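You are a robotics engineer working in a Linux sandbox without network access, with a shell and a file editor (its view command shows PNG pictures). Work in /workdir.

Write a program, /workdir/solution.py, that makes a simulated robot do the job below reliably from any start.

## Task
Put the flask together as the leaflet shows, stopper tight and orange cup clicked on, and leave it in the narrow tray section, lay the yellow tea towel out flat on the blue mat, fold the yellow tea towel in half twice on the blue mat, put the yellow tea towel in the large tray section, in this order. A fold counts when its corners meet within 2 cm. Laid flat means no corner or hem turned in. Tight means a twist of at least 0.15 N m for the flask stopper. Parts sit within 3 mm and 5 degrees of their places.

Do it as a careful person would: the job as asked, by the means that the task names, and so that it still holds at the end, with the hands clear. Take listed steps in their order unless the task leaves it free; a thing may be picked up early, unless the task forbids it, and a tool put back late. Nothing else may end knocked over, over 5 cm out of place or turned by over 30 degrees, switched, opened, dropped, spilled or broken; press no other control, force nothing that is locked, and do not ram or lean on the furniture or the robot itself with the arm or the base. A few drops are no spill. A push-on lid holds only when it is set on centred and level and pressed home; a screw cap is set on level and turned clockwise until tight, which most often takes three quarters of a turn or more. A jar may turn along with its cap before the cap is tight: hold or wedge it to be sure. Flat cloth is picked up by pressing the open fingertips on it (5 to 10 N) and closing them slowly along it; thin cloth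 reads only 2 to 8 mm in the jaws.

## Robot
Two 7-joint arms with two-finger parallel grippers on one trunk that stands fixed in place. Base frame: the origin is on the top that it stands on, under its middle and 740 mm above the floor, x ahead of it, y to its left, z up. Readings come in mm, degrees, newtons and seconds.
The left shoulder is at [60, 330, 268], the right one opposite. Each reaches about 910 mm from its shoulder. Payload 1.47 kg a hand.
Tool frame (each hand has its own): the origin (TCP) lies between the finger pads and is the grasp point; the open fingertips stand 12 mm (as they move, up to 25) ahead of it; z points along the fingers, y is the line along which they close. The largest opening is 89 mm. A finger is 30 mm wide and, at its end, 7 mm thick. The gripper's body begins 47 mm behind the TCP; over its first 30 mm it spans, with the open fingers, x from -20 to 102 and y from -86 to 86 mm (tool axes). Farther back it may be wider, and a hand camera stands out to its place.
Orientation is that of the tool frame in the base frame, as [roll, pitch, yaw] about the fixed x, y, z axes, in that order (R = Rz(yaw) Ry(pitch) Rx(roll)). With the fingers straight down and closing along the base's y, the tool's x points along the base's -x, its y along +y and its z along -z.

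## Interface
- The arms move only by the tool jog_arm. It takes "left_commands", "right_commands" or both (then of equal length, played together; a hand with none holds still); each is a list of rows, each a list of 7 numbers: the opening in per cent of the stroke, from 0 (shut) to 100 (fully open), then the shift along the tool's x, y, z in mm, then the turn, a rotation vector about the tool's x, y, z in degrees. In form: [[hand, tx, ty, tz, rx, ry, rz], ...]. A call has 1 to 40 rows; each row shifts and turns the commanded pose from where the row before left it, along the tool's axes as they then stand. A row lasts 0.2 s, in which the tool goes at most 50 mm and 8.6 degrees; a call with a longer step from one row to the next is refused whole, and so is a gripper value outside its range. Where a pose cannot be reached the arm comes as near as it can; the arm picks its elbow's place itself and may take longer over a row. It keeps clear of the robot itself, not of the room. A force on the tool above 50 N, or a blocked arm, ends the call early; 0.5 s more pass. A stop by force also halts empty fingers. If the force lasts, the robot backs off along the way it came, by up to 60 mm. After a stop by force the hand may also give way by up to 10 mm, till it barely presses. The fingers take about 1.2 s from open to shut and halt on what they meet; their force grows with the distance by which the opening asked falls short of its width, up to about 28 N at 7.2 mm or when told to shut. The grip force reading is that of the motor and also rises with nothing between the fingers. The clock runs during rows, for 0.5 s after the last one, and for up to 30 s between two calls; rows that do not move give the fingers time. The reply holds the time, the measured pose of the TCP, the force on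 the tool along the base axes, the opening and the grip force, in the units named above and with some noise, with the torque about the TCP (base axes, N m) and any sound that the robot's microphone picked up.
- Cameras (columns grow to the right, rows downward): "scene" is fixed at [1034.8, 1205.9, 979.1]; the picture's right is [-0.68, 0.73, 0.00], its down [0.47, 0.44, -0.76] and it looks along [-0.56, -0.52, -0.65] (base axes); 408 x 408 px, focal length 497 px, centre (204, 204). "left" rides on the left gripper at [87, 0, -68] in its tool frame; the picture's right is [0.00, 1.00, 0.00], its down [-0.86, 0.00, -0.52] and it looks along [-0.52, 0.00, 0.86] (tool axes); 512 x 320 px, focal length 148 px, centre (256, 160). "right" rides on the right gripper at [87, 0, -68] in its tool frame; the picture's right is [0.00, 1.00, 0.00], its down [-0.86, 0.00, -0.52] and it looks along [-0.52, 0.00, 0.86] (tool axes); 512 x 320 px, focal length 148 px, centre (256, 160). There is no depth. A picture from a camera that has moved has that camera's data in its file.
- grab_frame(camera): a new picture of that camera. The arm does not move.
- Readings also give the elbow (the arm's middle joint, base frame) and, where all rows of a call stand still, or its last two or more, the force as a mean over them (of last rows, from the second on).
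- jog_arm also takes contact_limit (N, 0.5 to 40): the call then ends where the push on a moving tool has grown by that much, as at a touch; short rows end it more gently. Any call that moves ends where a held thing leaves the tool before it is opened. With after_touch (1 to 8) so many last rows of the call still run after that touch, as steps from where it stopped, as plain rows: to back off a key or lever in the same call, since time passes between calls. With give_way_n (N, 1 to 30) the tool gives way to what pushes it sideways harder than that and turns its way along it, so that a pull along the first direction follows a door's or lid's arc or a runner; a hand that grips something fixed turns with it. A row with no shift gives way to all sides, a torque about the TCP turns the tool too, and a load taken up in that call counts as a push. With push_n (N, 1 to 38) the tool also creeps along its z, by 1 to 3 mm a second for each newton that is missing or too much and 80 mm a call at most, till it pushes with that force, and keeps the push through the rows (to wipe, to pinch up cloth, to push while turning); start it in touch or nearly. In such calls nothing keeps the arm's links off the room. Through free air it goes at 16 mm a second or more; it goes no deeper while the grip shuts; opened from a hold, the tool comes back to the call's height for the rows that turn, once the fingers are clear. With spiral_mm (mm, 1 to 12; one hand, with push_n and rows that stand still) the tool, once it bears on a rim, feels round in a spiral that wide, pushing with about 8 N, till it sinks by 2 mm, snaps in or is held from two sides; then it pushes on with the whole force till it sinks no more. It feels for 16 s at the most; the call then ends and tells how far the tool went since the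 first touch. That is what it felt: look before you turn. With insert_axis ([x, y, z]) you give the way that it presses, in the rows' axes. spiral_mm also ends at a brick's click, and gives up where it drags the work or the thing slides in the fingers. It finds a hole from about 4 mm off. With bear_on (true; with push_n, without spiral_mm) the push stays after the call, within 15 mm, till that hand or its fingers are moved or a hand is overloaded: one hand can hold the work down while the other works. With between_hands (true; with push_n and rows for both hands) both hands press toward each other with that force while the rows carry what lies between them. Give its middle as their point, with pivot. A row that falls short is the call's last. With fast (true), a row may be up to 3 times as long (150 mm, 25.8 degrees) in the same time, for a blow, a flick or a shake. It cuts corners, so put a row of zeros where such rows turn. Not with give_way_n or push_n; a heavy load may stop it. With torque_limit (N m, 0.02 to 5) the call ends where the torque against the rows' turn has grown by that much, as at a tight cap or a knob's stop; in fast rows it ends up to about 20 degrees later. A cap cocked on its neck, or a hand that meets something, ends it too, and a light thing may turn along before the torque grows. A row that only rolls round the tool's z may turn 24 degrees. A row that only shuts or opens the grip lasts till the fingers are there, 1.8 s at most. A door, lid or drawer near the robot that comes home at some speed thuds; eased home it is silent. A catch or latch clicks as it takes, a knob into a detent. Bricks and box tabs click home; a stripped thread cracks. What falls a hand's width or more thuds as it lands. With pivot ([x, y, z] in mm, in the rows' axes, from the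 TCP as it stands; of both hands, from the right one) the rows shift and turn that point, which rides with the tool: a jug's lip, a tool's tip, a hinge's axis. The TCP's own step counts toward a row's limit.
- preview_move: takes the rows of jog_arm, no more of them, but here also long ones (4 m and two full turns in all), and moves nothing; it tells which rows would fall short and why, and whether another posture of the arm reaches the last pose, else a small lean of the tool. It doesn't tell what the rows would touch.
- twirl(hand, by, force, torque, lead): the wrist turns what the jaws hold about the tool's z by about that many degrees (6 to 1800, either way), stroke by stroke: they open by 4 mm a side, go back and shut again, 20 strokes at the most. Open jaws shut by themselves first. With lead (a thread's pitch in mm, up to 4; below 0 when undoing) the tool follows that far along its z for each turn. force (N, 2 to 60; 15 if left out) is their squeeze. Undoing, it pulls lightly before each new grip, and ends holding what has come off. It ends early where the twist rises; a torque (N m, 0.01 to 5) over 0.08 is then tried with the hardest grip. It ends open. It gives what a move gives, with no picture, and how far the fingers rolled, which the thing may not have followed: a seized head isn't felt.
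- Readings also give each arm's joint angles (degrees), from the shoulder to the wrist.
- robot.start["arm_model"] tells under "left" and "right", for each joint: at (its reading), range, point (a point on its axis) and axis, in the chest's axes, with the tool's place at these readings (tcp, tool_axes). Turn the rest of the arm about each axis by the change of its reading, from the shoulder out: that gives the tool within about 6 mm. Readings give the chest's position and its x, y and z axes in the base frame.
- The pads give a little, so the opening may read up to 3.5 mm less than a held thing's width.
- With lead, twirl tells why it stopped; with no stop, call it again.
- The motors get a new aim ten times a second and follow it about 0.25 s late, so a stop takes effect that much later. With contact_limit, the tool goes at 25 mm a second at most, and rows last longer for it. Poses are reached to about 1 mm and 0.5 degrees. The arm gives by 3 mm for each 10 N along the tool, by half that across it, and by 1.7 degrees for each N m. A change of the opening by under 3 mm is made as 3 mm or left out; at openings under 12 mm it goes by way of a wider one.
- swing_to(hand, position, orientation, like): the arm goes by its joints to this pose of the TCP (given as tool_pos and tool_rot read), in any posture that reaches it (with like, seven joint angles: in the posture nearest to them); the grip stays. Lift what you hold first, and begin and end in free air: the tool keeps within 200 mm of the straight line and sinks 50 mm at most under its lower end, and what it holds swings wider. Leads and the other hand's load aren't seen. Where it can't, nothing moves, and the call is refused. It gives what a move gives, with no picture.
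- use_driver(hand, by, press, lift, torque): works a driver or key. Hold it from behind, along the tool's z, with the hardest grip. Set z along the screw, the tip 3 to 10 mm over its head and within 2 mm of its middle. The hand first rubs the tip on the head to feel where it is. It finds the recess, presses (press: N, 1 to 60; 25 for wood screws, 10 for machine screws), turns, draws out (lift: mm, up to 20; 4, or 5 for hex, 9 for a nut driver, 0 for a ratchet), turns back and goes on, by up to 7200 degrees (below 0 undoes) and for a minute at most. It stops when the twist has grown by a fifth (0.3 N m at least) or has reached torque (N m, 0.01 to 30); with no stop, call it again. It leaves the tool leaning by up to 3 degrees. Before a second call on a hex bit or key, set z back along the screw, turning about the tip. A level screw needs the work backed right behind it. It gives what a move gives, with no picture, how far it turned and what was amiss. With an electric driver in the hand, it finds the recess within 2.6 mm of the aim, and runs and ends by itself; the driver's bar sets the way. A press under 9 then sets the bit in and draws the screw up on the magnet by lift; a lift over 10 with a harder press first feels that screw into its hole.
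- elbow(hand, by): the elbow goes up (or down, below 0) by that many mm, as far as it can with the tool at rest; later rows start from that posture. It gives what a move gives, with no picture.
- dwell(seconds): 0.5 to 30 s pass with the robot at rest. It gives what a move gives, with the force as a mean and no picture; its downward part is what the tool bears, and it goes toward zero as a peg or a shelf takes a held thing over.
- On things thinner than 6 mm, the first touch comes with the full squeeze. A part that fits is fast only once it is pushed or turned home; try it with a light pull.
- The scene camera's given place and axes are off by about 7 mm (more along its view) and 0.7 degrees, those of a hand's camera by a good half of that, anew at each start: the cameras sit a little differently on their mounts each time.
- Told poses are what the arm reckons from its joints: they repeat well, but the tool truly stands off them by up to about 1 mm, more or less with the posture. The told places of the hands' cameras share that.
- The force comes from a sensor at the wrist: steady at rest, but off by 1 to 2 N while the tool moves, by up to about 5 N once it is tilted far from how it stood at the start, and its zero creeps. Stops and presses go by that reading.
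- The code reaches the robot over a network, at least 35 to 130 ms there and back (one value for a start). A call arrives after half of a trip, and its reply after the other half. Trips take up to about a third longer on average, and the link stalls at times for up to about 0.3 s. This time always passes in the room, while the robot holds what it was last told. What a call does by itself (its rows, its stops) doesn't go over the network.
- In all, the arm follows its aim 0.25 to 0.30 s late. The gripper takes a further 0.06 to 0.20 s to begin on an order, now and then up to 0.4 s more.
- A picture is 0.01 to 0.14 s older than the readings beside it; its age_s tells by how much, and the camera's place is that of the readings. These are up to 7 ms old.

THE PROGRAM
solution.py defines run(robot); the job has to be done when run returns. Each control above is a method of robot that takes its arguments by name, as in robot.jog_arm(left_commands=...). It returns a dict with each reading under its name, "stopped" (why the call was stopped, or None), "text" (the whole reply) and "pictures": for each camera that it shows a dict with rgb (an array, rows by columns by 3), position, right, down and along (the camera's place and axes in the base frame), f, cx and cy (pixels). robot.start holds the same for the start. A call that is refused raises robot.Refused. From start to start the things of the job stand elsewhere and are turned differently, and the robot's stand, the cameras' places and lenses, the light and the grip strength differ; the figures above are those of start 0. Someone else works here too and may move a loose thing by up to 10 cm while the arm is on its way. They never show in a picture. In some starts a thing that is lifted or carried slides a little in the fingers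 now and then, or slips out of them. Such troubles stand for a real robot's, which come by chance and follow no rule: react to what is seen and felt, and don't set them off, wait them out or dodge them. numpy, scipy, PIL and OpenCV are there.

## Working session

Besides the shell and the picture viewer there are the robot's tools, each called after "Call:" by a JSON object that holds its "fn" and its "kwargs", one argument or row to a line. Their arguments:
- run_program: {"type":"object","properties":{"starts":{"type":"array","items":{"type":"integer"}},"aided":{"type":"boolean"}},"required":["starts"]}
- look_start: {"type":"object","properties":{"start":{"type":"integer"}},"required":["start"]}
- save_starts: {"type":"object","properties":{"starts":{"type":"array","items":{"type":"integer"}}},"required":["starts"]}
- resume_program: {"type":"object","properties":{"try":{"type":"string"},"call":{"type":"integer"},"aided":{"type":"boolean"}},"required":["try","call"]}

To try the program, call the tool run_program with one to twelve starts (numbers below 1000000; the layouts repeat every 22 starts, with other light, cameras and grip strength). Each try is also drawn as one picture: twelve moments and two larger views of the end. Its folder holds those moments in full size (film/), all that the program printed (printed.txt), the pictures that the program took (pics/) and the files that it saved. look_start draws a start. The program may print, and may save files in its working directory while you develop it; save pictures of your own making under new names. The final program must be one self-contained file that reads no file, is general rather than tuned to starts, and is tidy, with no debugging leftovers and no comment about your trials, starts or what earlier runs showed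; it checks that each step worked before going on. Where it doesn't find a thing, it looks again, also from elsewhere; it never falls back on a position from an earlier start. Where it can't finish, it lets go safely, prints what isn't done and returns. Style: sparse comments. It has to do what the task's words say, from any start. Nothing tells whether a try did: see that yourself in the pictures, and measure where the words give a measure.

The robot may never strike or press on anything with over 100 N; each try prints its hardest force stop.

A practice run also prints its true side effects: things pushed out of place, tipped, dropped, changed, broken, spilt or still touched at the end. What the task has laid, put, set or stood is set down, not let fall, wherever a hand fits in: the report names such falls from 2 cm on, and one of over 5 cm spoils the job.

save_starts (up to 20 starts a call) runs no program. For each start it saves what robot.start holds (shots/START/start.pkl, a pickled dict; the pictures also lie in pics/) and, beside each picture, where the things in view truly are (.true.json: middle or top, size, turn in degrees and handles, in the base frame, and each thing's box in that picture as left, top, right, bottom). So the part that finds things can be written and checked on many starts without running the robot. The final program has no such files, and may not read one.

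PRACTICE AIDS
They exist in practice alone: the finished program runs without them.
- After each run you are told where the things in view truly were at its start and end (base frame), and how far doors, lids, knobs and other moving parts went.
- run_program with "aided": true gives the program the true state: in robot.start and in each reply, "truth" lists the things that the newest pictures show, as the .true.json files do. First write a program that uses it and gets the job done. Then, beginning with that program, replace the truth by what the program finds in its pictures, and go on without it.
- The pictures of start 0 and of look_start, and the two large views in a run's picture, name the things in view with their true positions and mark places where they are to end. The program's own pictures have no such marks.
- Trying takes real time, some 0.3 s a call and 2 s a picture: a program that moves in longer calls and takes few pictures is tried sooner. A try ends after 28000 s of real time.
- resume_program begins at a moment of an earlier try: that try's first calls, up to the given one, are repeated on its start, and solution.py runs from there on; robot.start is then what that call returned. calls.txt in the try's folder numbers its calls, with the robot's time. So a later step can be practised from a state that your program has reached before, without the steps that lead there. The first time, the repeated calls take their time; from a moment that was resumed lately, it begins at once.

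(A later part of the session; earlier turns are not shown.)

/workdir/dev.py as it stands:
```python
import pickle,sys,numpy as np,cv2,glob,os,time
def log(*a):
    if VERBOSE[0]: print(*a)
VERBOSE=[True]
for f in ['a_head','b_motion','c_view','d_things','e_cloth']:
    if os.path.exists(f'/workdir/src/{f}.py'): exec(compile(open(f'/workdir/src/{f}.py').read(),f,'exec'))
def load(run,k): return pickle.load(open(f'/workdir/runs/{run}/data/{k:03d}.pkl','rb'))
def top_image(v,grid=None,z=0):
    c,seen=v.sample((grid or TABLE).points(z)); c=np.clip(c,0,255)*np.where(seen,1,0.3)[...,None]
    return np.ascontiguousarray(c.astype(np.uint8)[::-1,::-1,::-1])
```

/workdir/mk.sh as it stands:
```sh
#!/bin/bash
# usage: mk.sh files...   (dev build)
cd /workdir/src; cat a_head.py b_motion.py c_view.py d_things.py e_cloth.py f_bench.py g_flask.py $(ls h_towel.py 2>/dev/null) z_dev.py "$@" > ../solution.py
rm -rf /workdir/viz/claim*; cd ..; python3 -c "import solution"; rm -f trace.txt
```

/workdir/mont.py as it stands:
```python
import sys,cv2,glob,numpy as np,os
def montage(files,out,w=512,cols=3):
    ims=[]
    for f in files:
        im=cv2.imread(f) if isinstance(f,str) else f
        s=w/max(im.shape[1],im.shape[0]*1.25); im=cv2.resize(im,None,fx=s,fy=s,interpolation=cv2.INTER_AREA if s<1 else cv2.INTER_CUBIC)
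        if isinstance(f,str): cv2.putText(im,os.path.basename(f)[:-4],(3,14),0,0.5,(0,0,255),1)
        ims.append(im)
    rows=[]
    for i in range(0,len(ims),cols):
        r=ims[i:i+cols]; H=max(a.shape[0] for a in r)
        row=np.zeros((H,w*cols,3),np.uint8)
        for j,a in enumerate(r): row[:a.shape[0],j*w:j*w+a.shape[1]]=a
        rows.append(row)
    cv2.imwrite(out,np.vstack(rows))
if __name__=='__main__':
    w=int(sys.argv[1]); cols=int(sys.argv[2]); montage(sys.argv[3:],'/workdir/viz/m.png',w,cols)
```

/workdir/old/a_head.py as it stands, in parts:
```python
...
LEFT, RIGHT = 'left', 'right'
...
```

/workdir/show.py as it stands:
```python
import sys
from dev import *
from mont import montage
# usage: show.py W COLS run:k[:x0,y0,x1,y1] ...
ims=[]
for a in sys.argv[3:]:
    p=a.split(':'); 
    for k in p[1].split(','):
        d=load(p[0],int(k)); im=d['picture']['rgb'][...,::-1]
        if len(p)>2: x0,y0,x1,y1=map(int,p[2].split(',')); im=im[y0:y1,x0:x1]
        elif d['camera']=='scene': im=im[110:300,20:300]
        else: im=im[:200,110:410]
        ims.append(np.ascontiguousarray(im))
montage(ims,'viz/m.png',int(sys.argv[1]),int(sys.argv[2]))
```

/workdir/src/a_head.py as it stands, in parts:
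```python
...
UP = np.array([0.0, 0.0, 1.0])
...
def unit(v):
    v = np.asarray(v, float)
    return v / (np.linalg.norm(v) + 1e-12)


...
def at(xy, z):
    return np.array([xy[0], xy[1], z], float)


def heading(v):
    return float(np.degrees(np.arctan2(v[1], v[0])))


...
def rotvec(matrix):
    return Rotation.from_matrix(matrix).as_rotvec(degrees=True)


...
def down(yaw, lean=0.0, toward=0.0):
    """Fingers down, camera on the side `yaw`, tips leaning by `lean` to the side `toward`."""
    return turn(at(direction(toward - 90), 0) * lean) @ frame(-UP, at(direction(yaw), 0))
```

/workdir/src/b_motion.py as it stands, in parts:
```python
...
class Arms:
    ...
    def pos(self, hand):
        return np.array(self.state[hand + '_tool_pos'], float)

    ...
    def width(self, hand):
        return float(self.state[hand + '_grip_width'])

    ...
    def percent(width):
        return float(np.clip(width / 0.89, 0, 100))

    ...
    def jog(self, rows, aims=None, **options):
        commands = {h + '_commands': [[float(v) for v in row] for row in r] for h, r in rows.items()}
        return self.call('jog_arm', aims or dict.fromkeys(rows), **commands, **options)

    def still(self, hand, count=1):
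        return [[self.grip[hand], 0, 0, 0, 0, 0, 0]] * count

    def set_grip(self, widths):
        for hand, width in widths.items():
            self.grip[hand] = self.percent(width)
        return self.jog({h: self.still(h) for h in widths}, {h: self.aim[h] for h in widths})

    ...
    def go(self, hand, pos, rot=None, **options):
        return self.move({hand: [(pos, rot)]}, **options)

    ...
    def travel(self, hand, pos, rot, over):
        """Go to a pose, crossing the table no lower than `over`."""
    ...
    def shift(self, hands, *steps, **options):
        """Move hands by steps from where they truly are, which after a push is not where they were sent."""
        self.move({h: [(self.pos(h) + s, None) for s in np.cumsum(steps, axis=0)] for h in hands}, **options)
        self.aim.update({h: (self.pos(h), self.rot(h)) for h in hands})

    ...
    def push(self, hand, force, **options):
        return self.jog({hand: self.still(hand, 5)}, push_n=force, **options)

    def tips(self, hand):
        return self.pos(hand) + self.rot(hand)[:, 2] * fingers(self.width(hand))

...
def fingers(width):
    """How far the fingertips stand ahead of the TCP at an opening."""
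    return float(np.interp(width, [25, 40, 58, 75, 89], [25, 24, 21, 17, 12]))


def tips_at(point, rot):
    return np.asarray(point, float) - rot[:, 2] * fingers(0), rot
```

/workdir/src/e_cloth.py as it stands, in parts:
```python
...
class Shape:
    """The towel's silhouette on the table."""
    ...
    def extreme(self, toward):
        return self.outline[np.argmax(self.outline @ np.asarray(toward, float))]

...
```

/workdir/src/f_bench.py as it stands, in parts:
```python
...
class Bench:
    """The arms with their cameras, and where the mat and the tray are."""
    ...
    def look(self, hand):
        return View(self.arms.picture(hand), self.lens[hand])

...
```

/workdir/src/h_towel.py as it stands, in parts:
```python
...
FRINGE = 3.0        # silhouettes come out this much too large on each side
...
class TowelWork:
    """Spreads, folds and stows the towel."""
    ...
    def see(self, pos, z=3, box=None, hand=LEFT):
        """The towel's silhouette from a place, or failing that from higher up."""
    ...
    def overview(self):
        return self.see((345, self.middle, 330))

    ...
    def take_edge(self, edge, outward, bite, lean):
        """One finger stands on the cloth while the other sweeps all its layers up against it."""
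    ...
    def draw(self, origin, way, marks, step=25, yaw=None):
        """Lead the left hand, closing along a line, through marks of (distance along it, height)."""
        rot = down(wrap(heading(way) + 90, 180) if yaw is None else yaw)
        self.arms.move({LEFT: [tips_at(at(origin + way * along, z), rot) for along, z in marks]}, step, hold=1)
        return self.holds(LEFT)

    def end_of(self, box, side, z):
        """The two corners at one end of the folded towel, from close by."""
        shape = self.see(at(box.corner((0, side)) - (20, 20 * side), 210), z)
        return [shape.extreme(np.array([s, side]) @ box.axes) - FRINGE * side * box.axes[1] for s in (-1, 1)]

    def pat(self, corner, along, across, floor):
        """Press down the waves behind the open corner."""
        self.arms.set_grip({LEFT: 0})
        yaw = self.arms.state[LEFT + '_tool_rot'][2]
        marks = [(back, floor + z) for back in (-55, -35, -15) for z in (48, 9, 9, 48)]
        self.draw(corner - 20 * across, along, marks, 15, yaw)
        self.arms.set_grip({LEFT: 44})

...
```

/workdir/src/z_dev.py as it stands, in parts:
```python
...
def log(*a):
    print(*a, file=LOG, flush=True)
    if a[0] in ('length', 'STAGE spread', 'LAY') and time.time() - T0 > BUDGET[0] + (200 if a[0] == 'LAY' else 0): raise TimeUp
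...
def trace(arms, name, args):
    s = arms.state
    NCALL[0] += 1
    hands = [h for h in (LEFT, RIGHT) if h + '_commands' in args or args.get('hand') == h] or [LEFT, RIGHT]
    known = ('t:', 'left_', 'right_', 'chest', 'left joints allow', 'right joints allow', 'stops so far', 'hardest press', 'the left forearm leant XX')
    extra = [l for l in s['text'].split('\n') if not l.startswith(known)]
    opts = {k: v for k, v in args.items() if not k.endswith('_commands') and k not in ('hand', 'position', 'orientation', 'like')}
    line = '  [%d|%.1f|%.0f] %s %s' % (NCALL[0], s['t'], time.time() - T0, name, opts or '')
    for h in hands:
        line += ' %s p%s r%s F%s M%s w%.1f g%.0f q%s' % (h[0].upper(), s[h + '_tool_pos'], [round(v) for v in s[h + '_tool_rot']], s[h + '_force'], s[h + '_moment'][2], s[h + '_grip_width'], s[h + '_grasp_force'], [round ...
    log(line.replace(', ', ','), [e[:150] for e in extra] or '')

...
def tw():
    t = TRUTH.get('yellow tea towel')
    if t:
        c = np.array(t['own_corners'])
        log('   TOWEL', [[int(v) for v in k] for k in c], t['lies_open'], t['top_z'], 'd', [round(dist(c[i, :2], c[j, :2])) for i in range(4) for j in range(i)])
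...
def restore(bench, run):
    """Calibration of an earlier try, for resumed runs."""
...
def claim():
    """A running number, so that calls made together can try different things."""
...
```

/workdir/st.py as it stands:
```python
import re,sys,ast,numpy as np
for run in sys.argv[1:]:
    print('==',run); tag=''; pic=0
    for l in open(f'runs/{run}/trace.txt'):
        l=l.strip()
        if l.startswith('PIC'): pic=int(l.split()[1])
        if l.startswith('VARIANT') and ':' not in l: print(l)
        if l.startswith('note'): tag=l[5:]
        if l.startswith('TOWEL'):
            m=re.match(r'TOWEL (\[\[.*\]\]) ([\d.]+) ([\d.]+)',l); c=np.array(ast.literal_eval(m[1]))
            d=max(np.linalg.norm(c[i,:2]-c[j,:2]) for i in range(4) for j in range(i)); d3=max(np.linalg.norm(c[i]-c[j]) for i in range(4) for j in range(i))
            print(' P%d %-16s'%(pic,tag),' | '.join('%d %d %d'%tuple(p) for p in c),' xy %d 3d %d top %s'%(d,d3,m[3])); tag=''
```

View /workdir/viz/m.png

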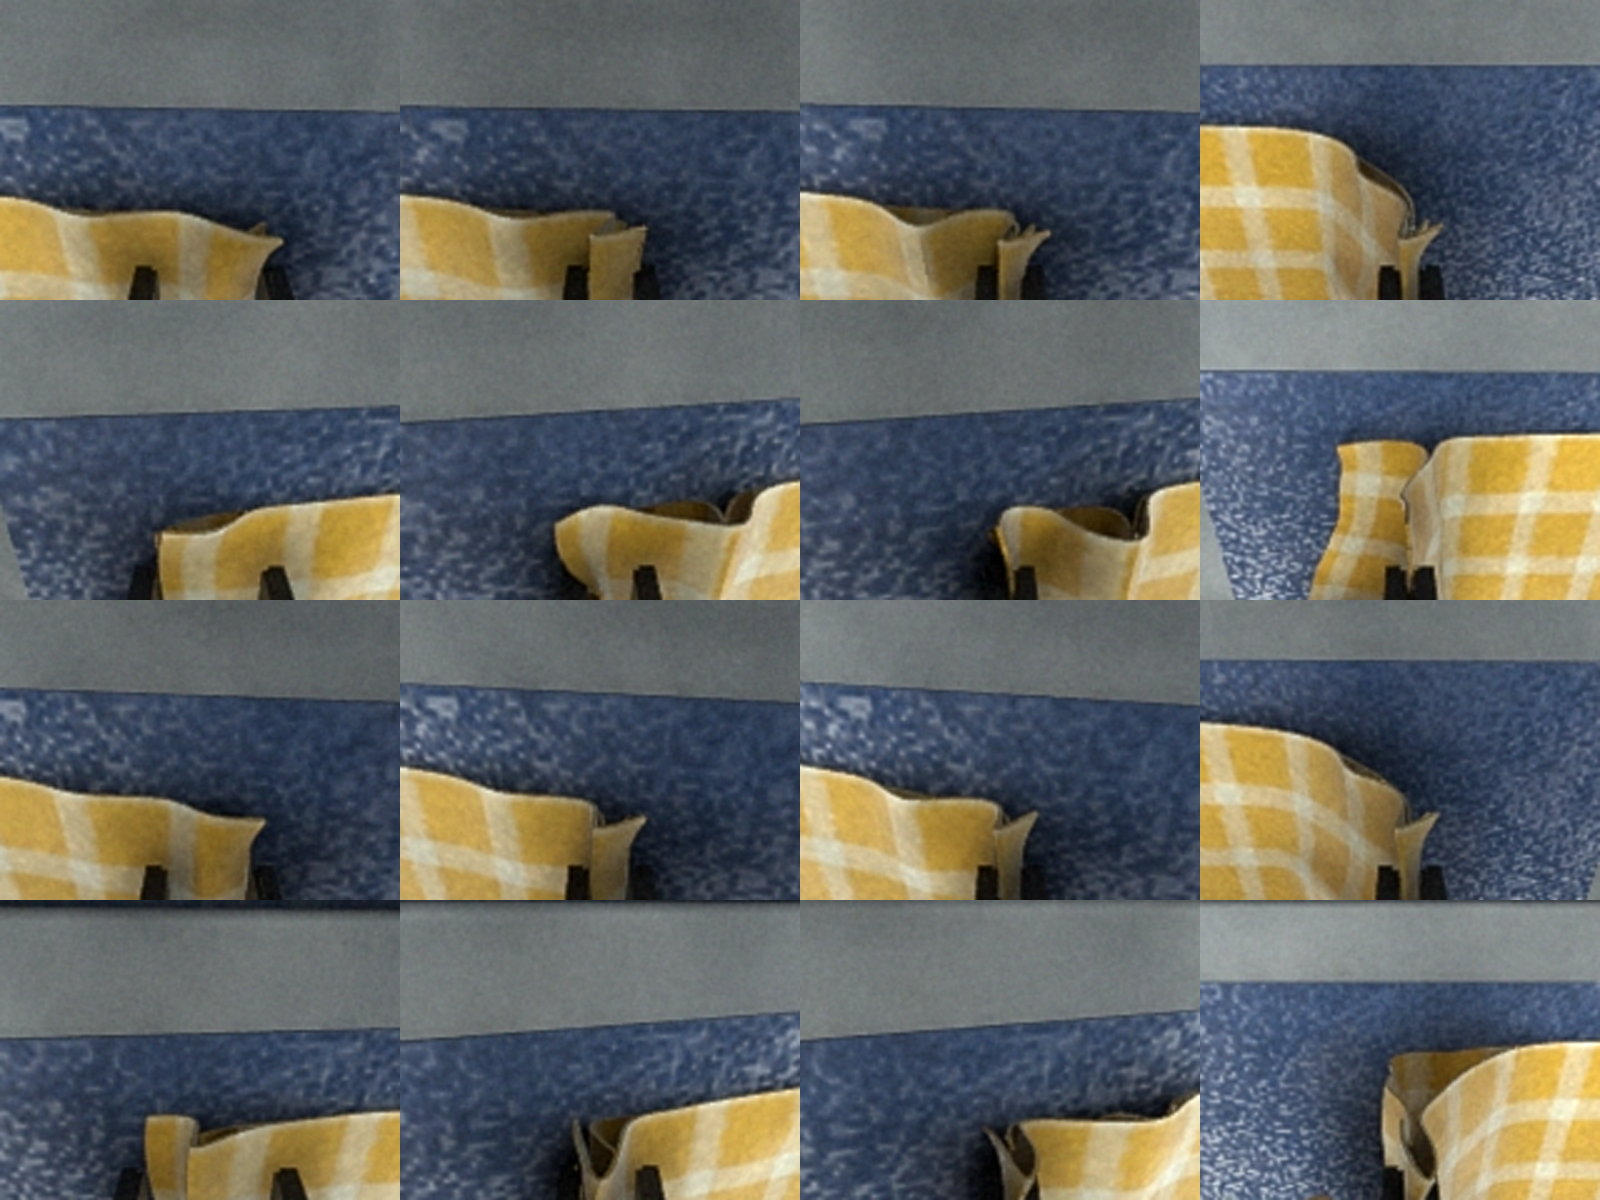

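```bash
cd /workdir && ls runs/052_start47/data | tail -1; ls runs/052_start50/data | tail -1; python3 show.py 500 3 052_start46:40,42,47 052_start47:40,42,46,65,67,71 052_start50:42,44,48
```

```text
071.pkl
048.pkl
```

View /workdir/viz/m.png

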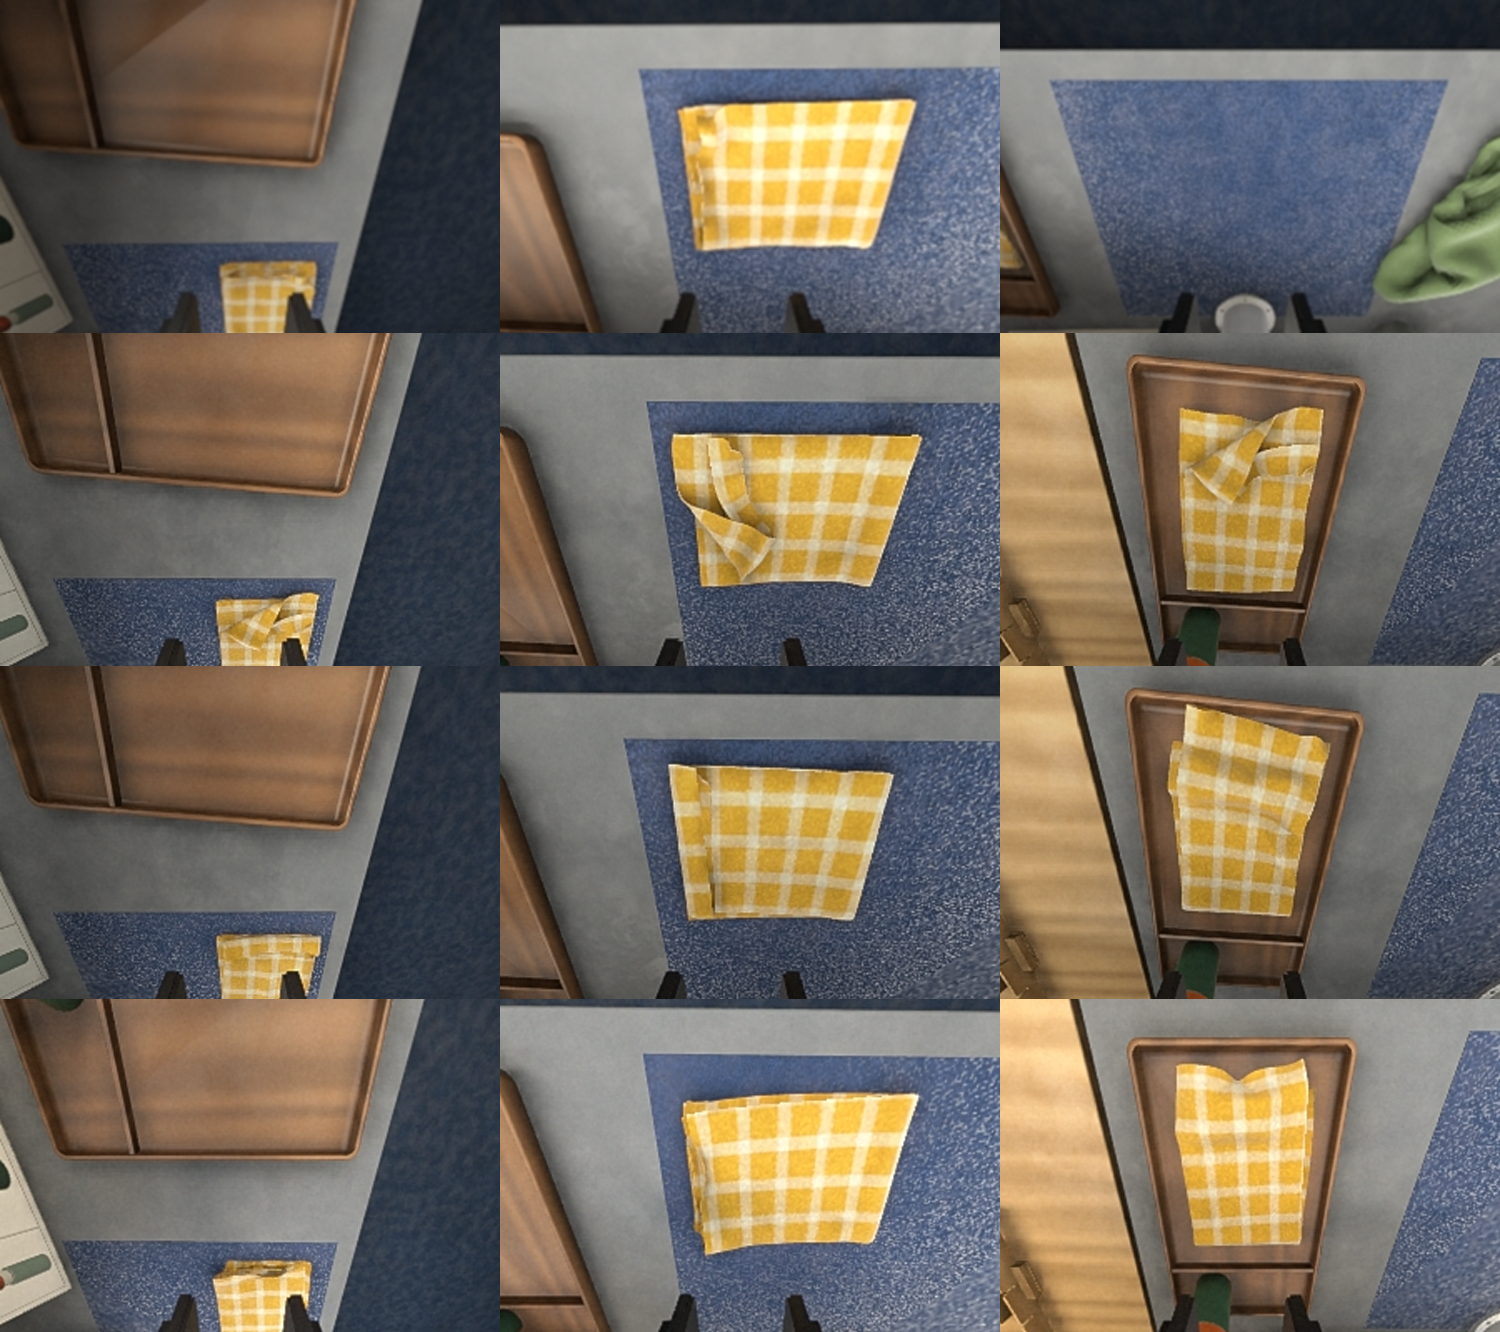

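```bash
cd /workdir && grep -A22 'STAGE fold2' runs/052_start46/trace.txt | grep -v '^box\|TOWEL\|PIC' | cut -c1-190; cat old/x17.py 2>/dev/null | tail -30; cat mock.py | head -60
```

```text
STAGE fold2
VARIANT fold 2
  [261|558.5|997] swing_to  L p[349.3,538.3,209.9] r[180,0,0] F[0.0,-0.6,0.4] M0.0 w29.5 g0 q[-34,-21,-2,141,0,60,-35] 
  [263|561.0|999] swing_to  L p[347.4,127.4,209.7] r[-180,0,0] F[-0.2,-0.3,0.5] M-0.01 w29.5 g0 q[34,-22,2,142,1,60,35] 
  [265|562.2|1001] swing_to  L p[393.3,136.4,109.6] r[-175,0,0] F[-0.3,-0.1,0.3] M-0.01 w29.5 g0 q[30,-3,2,142,-6,45,36] 
  [266|563.3|1001] jog_arm  L p[393.0,135.6,82.4] r[-175,0,0] F[-0.2,-0.5,0.4] M-0.01 w29.5 g0 q[30,0,2,143,-7,39,37] 
  [267|564.7|1002] jog_arm  L p[392.6,136.1,53.0] r[-175,0,0] F[0.0,-0.4,0.2] M-0.01 w67.7 g0 q[30,5,2,144,-8,34,38] 
  [268|566.1|1004] jog_arm {'contact_limit': 4} L p[392.4,136.3,32.6] r[-175,0,0] F[-0.2,-0.4,0.4] M0.0 w67.7 g0 q[30,8,1,144,-9,30,39] 
  [269|567.7|1007] jog_arm {'push_n': 8} L p[393.0,135.7,22.2] r[-176,0,-1] F[-2.5,-1.7,6.5] M-0.06 w68.4 g2 q[30,10,2,144,-9,28,38] 
  [270|570.5|1017] jog_arm {'push_n': 8} L p[394.5,165.5,27.3] r[-175,0,-1] F[-0.9,-3.7,6.8] M0.02 w10.4 g24 q[28,7,0,147,-9,28,35] 
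  [271|571.9|1022] jog_arm  L p[392.9,167.3,49.0] r[-175,0,0] F[-0.1,-0.5,0.2] M-0.02 w9.7 g23 q[27,3,0,147,-8,32,34] 
pinch [('left', array([393., 169.,  24.]), 9.7, 'c0@70')]
note [290.01428554 120.99996599] [438.01428554 116.99996599] [441.98571446 549.00003401]
  [272|574.1|1030] jog_arm  L p[395.4,265.0,154.7] r[-180,0,0] F[0.0,-0.6,0.1] M0.0 w9.7 g22 q[20,-19,-8,149,-4,50,14] 
  [273|577.3|1044] jog_arm  L p[395.9,472.1,80.4] r[-180,0,0] F[-0.3,-0.5,0.1] M-0.01 w9.7 g21 q[8,-5,-31,150,-5,35,-19] 
  [274|579.2|1052] jog_arm  L p[395.9,507.9,47.7] r[-180,0,0] F[-0.1,-0.7,0.4] M-0.01 w9.7 g22 q[6,4,-33,148,4,29,-31] 
    def along(marks, step=25, **options):
        ways = {h: [] for h in poses}
        for y, z, lean in marks:
            for h, s in ((LEFT, -1), (RIGHT, 1)):
                p = np.array([x0 + s * half, y, z])
                ways[h].append(tip(p, rot(h, p - (0, 4 * lean, 0), lean)))
                if arms.chain[h].inverse(*ways[h][-1]) is None: log('reach', h, p.round())
        arms.move(ways, step, **options)
        log('box at', [(arms.pos(h) + 25 * arms.rot(h)[:, 2]).round() for h in poses], [arms.force(h) for h in poses], [arms.width(h) for h in poses])
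    along([(170, 100, 0), (130, 300, 0), (110, 405, 0)], hold=5)
    bench.look('scene'); tw()
    along([(125, 375, 4), (185, 315, 14), (330, 170, 30)])
    bench.look(LEFT); bench.look(RIGHT); bench.look('scene'); tw()
    c = corners()
    end = np.sort(c[:, 1])[:2].mean()
    along([(end + 190, 150, 22), (end + 130, 110, 12), (end + 70, 55, 4), (end + back, 14, 0)])
    bench.look('scene'); tw(); spread()
    arms.set_grip({LEFT: 60, RIGHT: 60})
    arms.move({h: [(arms.pos(h) + (0, -25, 10), None), (arms.pos(h) + (0, -30, 70), None)] for h in (LEFT, RIGHT)}, 25)
    arms.go(RIGHT, arms.pos(RIGHT) + (20, -150, 50))
    bench.park()
    box = outline(work, (360, 220, 220)); spread()
    return box

def run(robot):
    bench = Bench(robot); arms = bench.arms
    restore(bench, '011_start2')
    work = TowelWork(bench)
    fold1(bench, work, edge=440, mid=bench.mat.centre[1] - bench.mat.size[1] / 2 + 265)
    fold2(bench, work)
import pickle, sys, numpy as np, os
import solution as S
from solution import *
S.log = lambda *a: print(*a) if a and str(a[0]).startswith(('STAGE', 'reach')) else None
class Mock:
    class Refused(Exception): pass
    def __init__(self):
        self.start = pickle.load(open('/workdir/shots/1/start.pkl', 'rb'))
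        self.s = {k: v for k, v in self.start.items() if k != 'pictures'}
        self.s['stopped'] = None; self.s['text'] = 'torque asked for'
        self.chain = S.load_chains()
        self.p = {h: np.array(self.s[h + '_tool_pos'], float) for h in BOTH}
        self.r = {h: Rotation.from_euler('xyz', self.s[h + '_tool_rot'], degrees=True).as_matrix() for h in BOTH}
        self.closed = 3; self.t = 0; self.n = 0
    def update(self, h, tag):
        q = self.chain[h].inverse(self.p[h], self.r[h])
        if q is None: self.bad.append((h, self.p[h].round()))
        else: self.s[h + '_joint angles'] = list(q)
        self.s[h + '_tool_pos'] = list(self.p[h]); self.s[h + '_tool_rot'] = list(Rotation.from_matrix(self.r[h]).as_euler('xyz', degrees=True))
    def done(self):
        import traceback
        if self.bad: print('  unreachable', len(self.bad), self.bad[0], self.bad[-1], [f.name for f in traceback.extract_stack()[2:-5]][-3:])
        self.n += 1
        return dict(self.s)
    def jog_arm(self, left_commands=None, right_commands=None, **o):
        self.bad = []
        assert not (left_commands and right_commands) or len(left_commands) == len(right_commands)
        for h, rows in ((LEFT, left_commands), (RIGHT, right_commands)):
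            assert rows is None or 0 < len(rows) <= 40
            for row in rows or []:
                assert np.linalg.norm(row[1:4]) <= 50 * (3 if o.get('fast') else 1) and np.linalg.norm(row[4:]) <= 8.6 and 0 <= row[0] <= 100, row
                self.p[h] = self.p[h] + self.r[h] @ row[1:4]; self.r[h] = self.r[h] @ turn(row[4:])
                self.s[h + '_grip_width'] = max(row[0] * 0.89, self.closed)
                self.update(h, 'jog')
        return self.done()
    def swing_to(self, hand, position, orientation, like):
        self.bad = []
        self.p[hand] = np.array(position); self.r[hand] = Rotation.from_euler('xyz', orientation, degrees=True).as_matrix()
        self.update(hand, 'swing'); return self.done()
    def twirl(self, **k): self.bad = []; return self.done()
    elbow = twirl
POLY = [None]
def fake_mask(view, mat, z=3, grid=TABLE):
    m = np.zeros(TABLE.xy.shape[:2], np.uint8)
    cv2.fillPoly(m, [((np.array(POLY[0]) - TABLE.low) / 2)[:, ::-1].astype(np.int32)], 1)
    return m > 0
S.towel_mask = fake_mask
S.vote = lambda *a: np.zeros(3)
S.Shape.runs_along = lambda *a: 0.2
def rect(x0, x1, y0, y1): return [(x0, y0), (x1, y0), (x1, y1), (x0, y1)]
def main():
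  for my in (327, 277):
    print('mat', my); d = my - 327
    robot = Mock(); bench = Bench(robot)
    bench.mat = Box((267, my), (405, 515), 0); bench.tray = Box((280, 820 + d), TRAY_SIZE, 2)
    bench.look = lambda h: None; bench.check_tray = lambda: None
    bench.park()
    if 'f' in sys.argv[1]:
        POLY[0] = rect(200, 330, 270, 540)
        P = dict(zip(PARTS, np.array([(84, 646), (169, 645), (248, 626), (356, 645), (500, 694.)])))
```

```bash
cd /workdir && cp src/h_towel.py old/h_towel_052.py && python3 - <<'E'
import re
s=open('src/z_dev.py').read()
s=s.replace("s[h + '_moment'][2]","s[h + '_moment']")
open('src/z_dev.py','w').write(s)
E
cat > src/x4.py <<'E'

def centre_of_push(arms):
    rot, force = arms.rot(LEFT), arms.force(LEFT)
    moment = np.array(arms.state['left_moment']) * 1000 - np.cross(rot[:, 2] * fingers(arms.width(LEFT)), force)
    return (rot.T @ moment)[0] / (rot.T @ force)[2]

def run(robot):
    bench = Bench(robot); arms = bench.arms
    restore(bench, '011_start2')
    v = claim()
    work = TowelWork(bench)
    def snap(s='', scene=False):
        bench.look(LEFT); log('note', s, arms.width(LEFT), arms.pos(LEFT)[2]); tw()
        if scene: bench.look('scene')
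    strip = work.overview()
    across, along = strip.box.axes
    bite, inset = [(66, 68), (56, 60)][v]
    near, far = work.end_of(strip.box, 1, 6)
    edge = far + unit(near - far) * inset
    work.take_edge(edge, along, bite, 3.5)
    snap('held')
    hanging = 436 - bite
    line = np.array([work.far - 30 - inset, work.middle + 170]), np.array([0, 1.0])
    work.draw(edge, -along, [(bite + 30, 100), (bite + 60, 250)], yaw=0)
    work.draw(*line, [(40, hanging + 35), (60, hanging + 30)], 20, yaw=0)
    arms.jog({LEFT: arms.still(LEFT, 5)}, {LEFT: arms.aim[LEFT]})
    snap('hang', True)
    work.draw(*line, [(55, hanging + 5), (15, hanging - 25), (-200, 170), (-330, 100)], 22, yaw=0)
    snap('laid', True)
    work.draw(*line, [(-270, 140), (-200, 150), (-160, 125)], 22, yaw=0)
    shape = Shape(bench.look(LEFT), work.mat, 6); tw()
    goal = shape.extreme((1, 1)) - FRINGE
    log('note goal', goal, shape.extreme((-1, 1)))
    line = goal - (inset, 0), np.array([0, 1.0])
    end = 8 - bite
    work.draw(*line, [(end - 58, 72), (end - 23, 44), (end, 38)], 16, yaw=0)
    snap('before', True)
    arms.set_grip({LEFT: 70})
    arms.shift([LEFT], UP * 50)
    snap('released')
    work.pat(goal, np.array([0, 1.0]), np.array([1.0, 0]), 1)
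    work.see(at(goal - (90, 70), 200), 10)
E
./mk.sh x4.py
```

```text
(no output)
```

Call:
{"fn": "resume_program", "kwargs": {
  "try": "036_start2",
  "call": 103,
  "aided": true
}}

```text
start 2: the program ran to its end; ended at 247 s after 34 calls; force stops 0; side effects: none; picture: runs/054_start2/film.png
truly, at the start (base frame, mm): narrow tray section top [130.0, 823.0, 6.0], turned 86.0 degrees; flask body middle [106.0, 649.0, 68.0], turned -89.0 degrees; tea strainer middle [500.0, 694.0, 21.0], turned 52.0 degrees; white cup middle [308.0, 642.0, 20.0], turned 81.0 degrees; flask stopper middle [429.0, 644.0, 16.0], turned 40.0 degrees; orange cup middle [199.0, 641.0, 26.0], turned -113.0 degrees; yellow tea towel middle [230.0, 400.0, 20.0], its own corners [[256.0, 375.0, 2.0], [186.0, 320.0, 2.0], [237.0, 408.0, 27.0], [278.0, 554.0, 2.0]], 26% lying open; blue mat top [267.0, 327.0, 1.0], turned 90.0 degrees; large tray section top [299.0, 812.0, 6.0], turned 86.0 degrees; flask leaflet middle [-73.0, 646.0, 133.0], turned 91.0 degrees; picnic tray middle [257.0, 815.0, 14.0], turned 86.0 degrees; green shorts middle [281.0, -72.0, 30.0], its own corners (two of the hem, then the upper outer ends) [[232.0, -30.0, 1.0], [252.0, -138.0, 1.0], [270.0, -158.0, 35.0], [178.0, -68.0, 2.0]], the middle of its top edge [308.0, -154.0, 49.0], 23% lying open
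truly, at the end (base frame, mm): narrow tray section top [130.0, 823.0, 6.0], turned 86.0 degrees; flask body middle [106.0, 649.0, 68.0], turned -89.0 degrees; tea strainer middle [500.0, 694.0, 21.0], turned 52.0 degrees; white cup middle [308.0, 642.0, 20.0], turned 81.0 degrees; flask stopper middle [429.0, 644.0, 16.0], turned 40.0 degrees; orange cup middle [199.0, 641.0, 26.0], turned -113.0 degrees; yellow tea towel middle [377.0, 401.0, 7.0], its own corners [[460.0, 501.0, 2.0], [412.0, 521.0, 10.0], [440.0, 469.0, 4.0], [452.0, 473.0, 6.0]], 28% lying open; blue mat top [267.0, 327.0, 1.0], turned 90.0 degrees; large tray section top [299.0, 812.0, 6.0], turned 86.0 degrees; green shorts middle [281.0, -72.0, 30.0], its own corners (two of the hem, then the upper outer ends) [[232.0, -30.0, 1.0], [252.0, -138.0, 1.0], [270.0, -158.0, 35.0], [178.0, -68.0, 2.0]], the middle of its top edge [308.0, -154.0, 49.0], 23% lying open; folded beige shorts middle [286.0, -433.0, 24.0], turned 91.0 degrees; folded blue shorts middle [294.0, -430.0, 8.0], turned 89.0 degrees
```

```bash
cd /workdir && python3 st.py 054_start2; grep push_n runs/054_start2/trace.txt | cut -c1-170; ls runs/054_start2/data | tail -1; python3 show.py 400 4 054_start2:3,4,5,6,7,8,9,10,11,12
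```

```text
== 054_start2
 P1                  444 120 7 | 438 118 2 | 438 555 8 | 442 553 10  xy 437 3d 437 top 15.0
 P2                  444 120 7 | 438 118 2 | 438 555 8 | 442 553 10  xy 437 3d 437 top 15.0
 P3 held 6.0 48.7    443 120 7 | 438 118 2 | 423 512 29 | 425 512 35  xy 394 3d 395 top 48.0
 P4 hang 6.0 424.3   469 558 34 | 434 562 24 | 419 591 405 | 420 592 410  xy 59 3d 387 top 423.0
 P6 laid 6.0 123.8   460 501 2 | 412 520 10 | 417 202 105 | 418 203 110  xy 318 3d 332 top 123.0
 P8                  460 501 2 | 412 521 10 | 420 371 130 | 421 372 135  xy 150 3d 194 top 148.0
 P9 before 6.0 62.2  460 501 2 | 412 521 10 | 435 461 44 | 437 462 49  xy 64 3d 75 top 61.0
 P11 released 69.5 111.6 460 501 2 | 412 521 10 | 438 472 3 | 442 478 4  xy 55 3d 55 top 45.0
 P12                  460 501 2 | 412 521 10 | 440 469 4 | 452 473 6  xy 62 3d 62 top 33.0
  [9|204.1|11] jog_arm {'push_n': 8} L p[374.1,527.0,18.0] r[177,0,0] F[-1.4,0.9,4.5] M[0.17,0.14,0.04] w80.8 g1 q[-31,8,-2,148,7,26,-39] 
  [10|210.9|35] jog_arm {'push_n': 8} L p[375.7,488.9,27.2] r[176,0,0] F[-0.4,0.2,8.6] M[-0.12,0.03,0.01] w6.5 g12 q[-28,4,0,152,8,26,-35] 
012.pkl
```

View /workdir/viz/m.png

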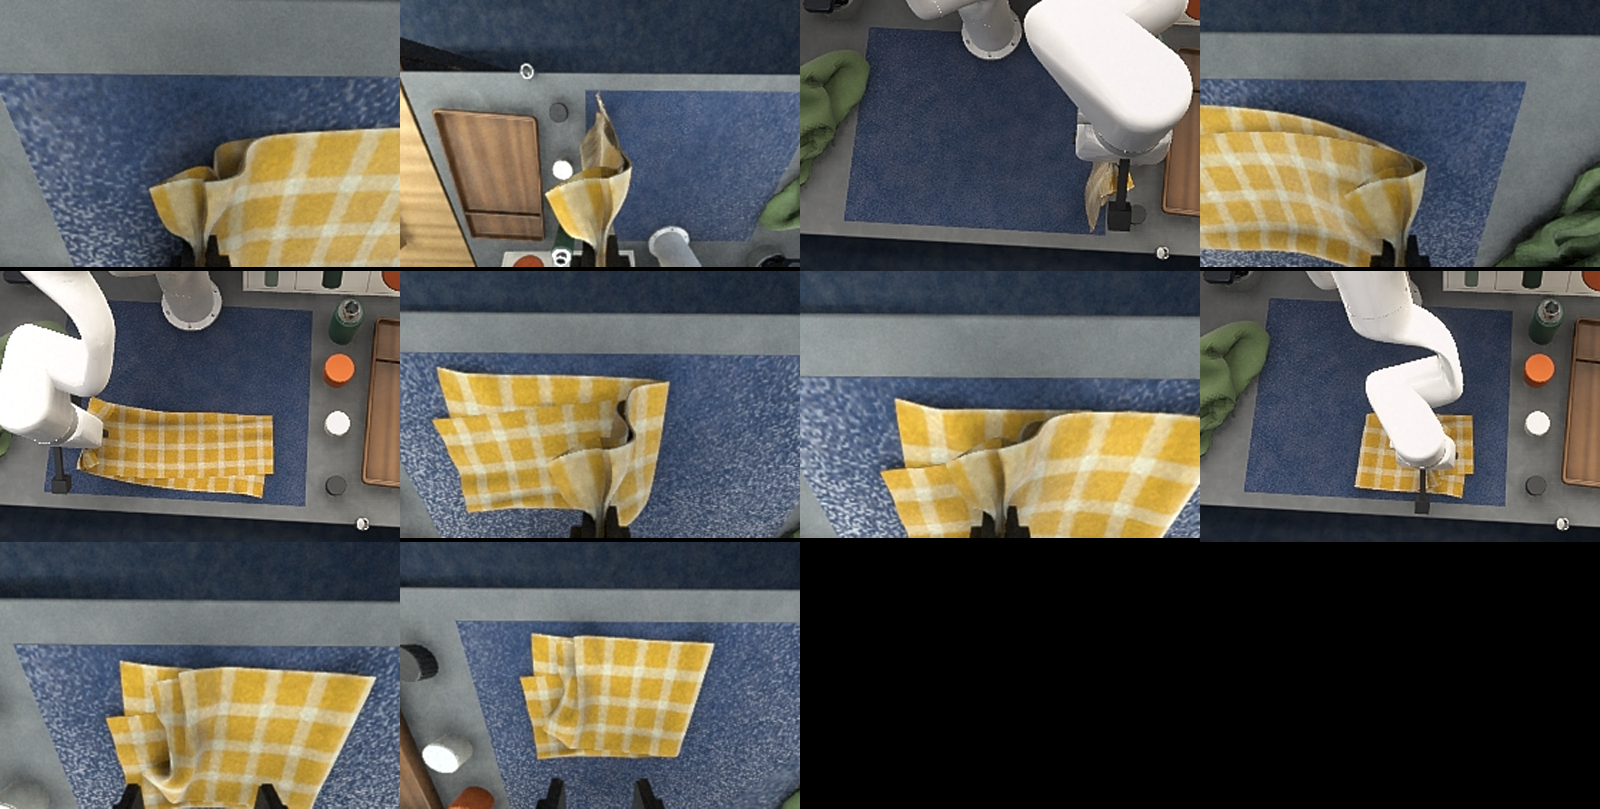

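```bash
cd /workdir
cat > src/x3.py <<'E'

def centre_of_push(arms):
    rot, force = arms.rot(LEFT), arms.force(LEFT)
    moment = np.array(arms.state['left_moment']) * 1000 - np.cross(rot[:, 2] * fingers(arms.width(LEFT)), force)
    return (rot.T @ moment)[0] / (rot.T @ force)[2]

def run(robot):
    bench = Bench(robot); arms = bench.arms
    restore(bench, '011_start2')
    v = claim()
    work = TowelWork(bench)
    def snap(s=''):
        bench.look(LEFT); log('note', s, arms.width(LEFT), round(arms.tips(LEFT)[2], 1), round(centre_of_push(arms)), arms.force(LEFT)[2]); tw()
    strip = work.overview()
    across, along = strip.box.axes
    for side, bite, h in [[(-1, 46, 3), (1, 46, 2), (-1, 46, 3.8), (1, 58, 3)], []][v]:
        log('VARIANT', side, bite, h)
        near, far = work.end_of(strip.box, side, 6)
        out = along * side
        edge = far + unit(near - far) * 40
        opening = bite + 12
        def pose(o):
            lean = min(9, np.degrees(np.arcsin(h / (o + 7))))
            return tips_at(at(edge + out * (o / 2 - bite), 8), down(strip.box.yaw, -lean, heading(out)))
        p, r = pose(opening)
        arms.travel(LEFT, p + UP * 50, r, over=110)
        arms.grip[LEFT] = arms.percent(opening)
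        arms.go(LEFT, p + UP * 20, r, hold=3)
        arms.go(LEFT, p - UP * 8, r, step=5, contact_limit=4)
        arms.push(LEFT, 8)
        snap('down')
        os_ = np.linspace(opening, 6, 7)
        rows = []
        for a, b in zip(os_, os_[1:]):
            (p0, r0), (p1, r1) = pose(a), pose(b)
            rows.append([b / 0.89, *(r0.T @ (p1 - p0)), *rotvec(r0.T @ r1)])
        rows.append([0] * 7)
        for part in rows[:2], rows[2:4], rows[4:]:
            arms.jog({LEFT: part}, push_n=8)
            snap('closing')
        arms.grip[LEFT] = 0
        arms.shift([LEFT], UP * 25, step=15, hold=2)
        work.draw(edge, -out, [(bite + 20, 70)], yaw=0)
        snap('lifted')
        work.draw(edge, -out, [(bite - 10, 25)], yaw=0)
        arms.set_grip({LEFT: 70})
        work.draw(edge, -out, [(bite - 20, 12), (-35, 12), (-35, 60)], 12, yaw=0)
E
./mk.sh x3.py
```

```text
(no output)
```

Call:
{"fn": "resume_program", "kwargs": {
  "try": "036_start2",
  "call": 103,
  "aided": true
}}

```text
start 2: the program ran to its end; ended at 290 s after 85 calls; force stops 0; side effects: none; picture: runs/055_start2/film.png
truly, at the start (base frame, mm): narrow tray section top [130.0, 823.0, 6.0], turned 86.0 degrees; flask body middle [106.0, 649.0, 68.0], turned -89.0 degrees; tea strainer middle [500.0, 694.0, 21.0], turned 52.0 degrees; white cup middle [308.0, 642.0, 20.0], turned 81.0 degrees; flask stopper middle [429.0, 644.0, 16.0], turned 40.0 degrees; orange cup middle [199.0, 641.0, 26.0], turned -113.0 degrees; yellow tea towel middle [230.0, 400.0, 20.0], its own corners [[256.0, 375.0, 2.0], [186.0, 320.0, 2.0], [237.0, 408.0, 27.0], [278.0, 554.0, 2.0]], 26% lying open; blue mat top [267.0, 327.0, 1.0], turned 90.0 degrees; large tray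 section top [299.0, 812.0, 6.0], turned 86.0 degrees; flask leaflet middle [-73.0, 646.0, 133.0], turned 91.0 degrees; picnic tray middle [257.0, 815.0, 14.0], turned 86.0 degrees; green shorts middle [281.0, -72.0, 30.0], its own corners (two of the hem, then the upper outer ends) [[232.0, -30.0, 1.0], [252.0, -138.0, 1.0], [270.0, -158.0, 35.0], [178.0, -68.0, 2.0]], the middle of its top edge [308.0, -154.0, 49.0], 23% lying open
truly, at the end (base frame, mm): narrow tray section top [130.0, 823.0, 6.0], turned 86.0 degrees; flask body middle [106.0, 649.0, 68.0], turned -89.0 degrees; tea strainer middle [500.0, 694.0, 21.0], turned 52.0 degrees; white cup middle [308.0, 642.0, 20.0], turned 81.0 degrees; flask stopper middle [429.0, 644.0, 16.0], turned 40.0 degrees; orange cup middle [199.0, 641.0, 26.0], turned -113.0 degrees; yellow tea towel middle [379.0, 339.0, 5.0], its own corners [[457.0, 130.0, 10.0], [442.0, 128.0, 2.0], [441.0, 497.0, 2.0], [433.0, 538.0, 2.0]], 48% lying open; blue mat top [267.0, 327.0, 1.0], turned 90.0 degrees; large tray section top [299.0, 812.0, 6.0], turned 86.0 degrees; green shorts middle [281.0, -72.0, 30.0], its own corners (two of the hem, then the upper outer ends) [[232.0, -30.0, 1.0], [252.0, -138.0, 1.0], [270.0, -158.0, 35.0], [178.0, -68.0, 2.0]], the middle of its top edge [308.0, -154.0, 49.0], 23% lying open; picnic tray middle [257.0, 815.0, 14.0], turned 86.0 degrees; folded beige shorts middle [286.0, -433.0, 24.0], turned 91.0 degrees; folded blue shorts middle [294.0, -430.0, 8.0], turned 89.0 degrees
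```

```bash
cd /workdir && python3 st.py 055_start2 | cut -c1-100; python3 show.py 320 5 055_start2:3,4,5,6,7,9,10,11,12,13,15,16,17,18,19,21,22,23,24,25:176,60,336,200
```

```text
== 055_start2
 P1                  444 120 7 | 438 118 2 | 438 555 8 | 442 553 10  xy 437 3d 437 top 15.0
VARIANT -1 46 3
 P2                  444 120 7 | 438 118 2 | 438 555 8 | 442 553 10  xy 437 3d 437 top 15.0
 P3 down 58.5 2.0 28 8.2 443 120 7 | 438 118 2 | 438 555 8 | 442 553 10  xy 437 3d 437 top 15.0
 P4 closing 42.0 2.1 22 10.6 442 118 11 | 438 120 2 | 438 555 7 | 442 552 10  xy 437 3d 437 top 14.0
 P5 closing 24.5 2.1 21 9.0 442 130 5 | 438 135 2 | 438 555 7 | 442 552 10  xy 425 3d 425 top 20.0
 P6 closing 4.8 1.9 -2 7.5 441 154 6 | 436 161 3 | 438 555 7 | 443 552 10  xy 401 3d 401 top 22.0
 P7 lifted 4.4 70.5 -16 -0.3 441 180 76 | 436 187 72 | 438 555 7 | 443 552 10  xy 375 3d 381 top 91.
VARIANT 1 46 2
 P8                  440 117 7 | 436 120 2 | 438 551 7 | 444 545 9  xy 434 3d 434 top 20.0
 P9 down 58.0 2.2 9 7.8 440 117 7 | 436 120 2 | 438 551 7 | 444 545 10  xy 434 3d 434 top 20.0
 P10 closing 40.0 1.9 8 10.1 441 118 8 | 436 120 2 | 439 539 6 | 443 539 14  xy 421 3d 421 top 20.0
 P11 closing 21.6 2.0 16 7.8 441 118 8 | 436 120 2 | 440 521 2 | 443 522 8  xy 404 3d 404 top 21.0
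 P12 closing 13.3 2.6 2 9.6 441 118 8 | 436 120 2 | 438 514 2 | 434 519 10  xy 401 3d 401 top 26.0
 P13 lifted 4.8 70.1 -294 -0.3 441 118 8 | 436 120 2 | 436 484 54 | 422 482 64  xy 366 3d 368 top 89
VARIANT -1 46 3.8
 P14                  444 121 9 | 436 120 2 | 436 517 2 | 428 526 2  xy 406 3d 406 top 30.0
 P15 down 58.8 2.2 37 7.2 444 121 9 | 436 120 2 | 436 517 2 | 428 526 2  xy 406 3d 406 top 30.0
 P16 closing 42.3 2.3 30 11.5 444 121 9 | 436 120 2 | 436 517 2 | 428 526 2  xy 406 3d 406 top 30.0
 P17 closing 24.8 2.4 16 9.1 442 127 8 | 436 132 2 | 436 517 2 | 428 526 2  xy 399 3d 399 top 30.0
 P18 closing 4.1 1.6 6 7.6 443 154 5 | 437 161 2 | 436 517 2 | 428 526 2  xy 372 3d 372 top 30.0
 P19 lifted 4.1 70.0 26 -0.1 441 180 75 | 435 187 70 | 436 517 2 | 428 526 2  xy 346 3d 353 top 97.0
VARIANT 1 58 3
 P20                  435 105 2 | 438 122 2 | 434 512 2 | 436 515 4  xy 410 3d 410 top 24.0
 P21 down 71.2 2.0 -12 7.9 435 105 2 | 438 122 2 | 436 511 3 | 439 512 6  xy 407 3d 407 top 24.0
 P22 closing 50.0 2.1 -14 13.4 438 106 3 | 438 122 2 | 436 510 2 | 437 513 3  xy 407 3d 407 top 23.0
 P23 closing 28.4 2.2 -12 9.7 438 106 3 | 438 123 2 | 437 487 2 | 437 491 2  xy 385 3d 385 top 29.0
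 P24 closing 7.1 2.2 6 6.8 438 106 3 | 438 123 2 | 434 469 2 | 427 474 2  xy 368 3d 368 top 31.0
 P25 lifted 7.1 69.4 -81 -0.4 438 106 3 | 438 123 2 | 433 443 66 | 425 446 70  xy 340 3d 346 top 99.
```

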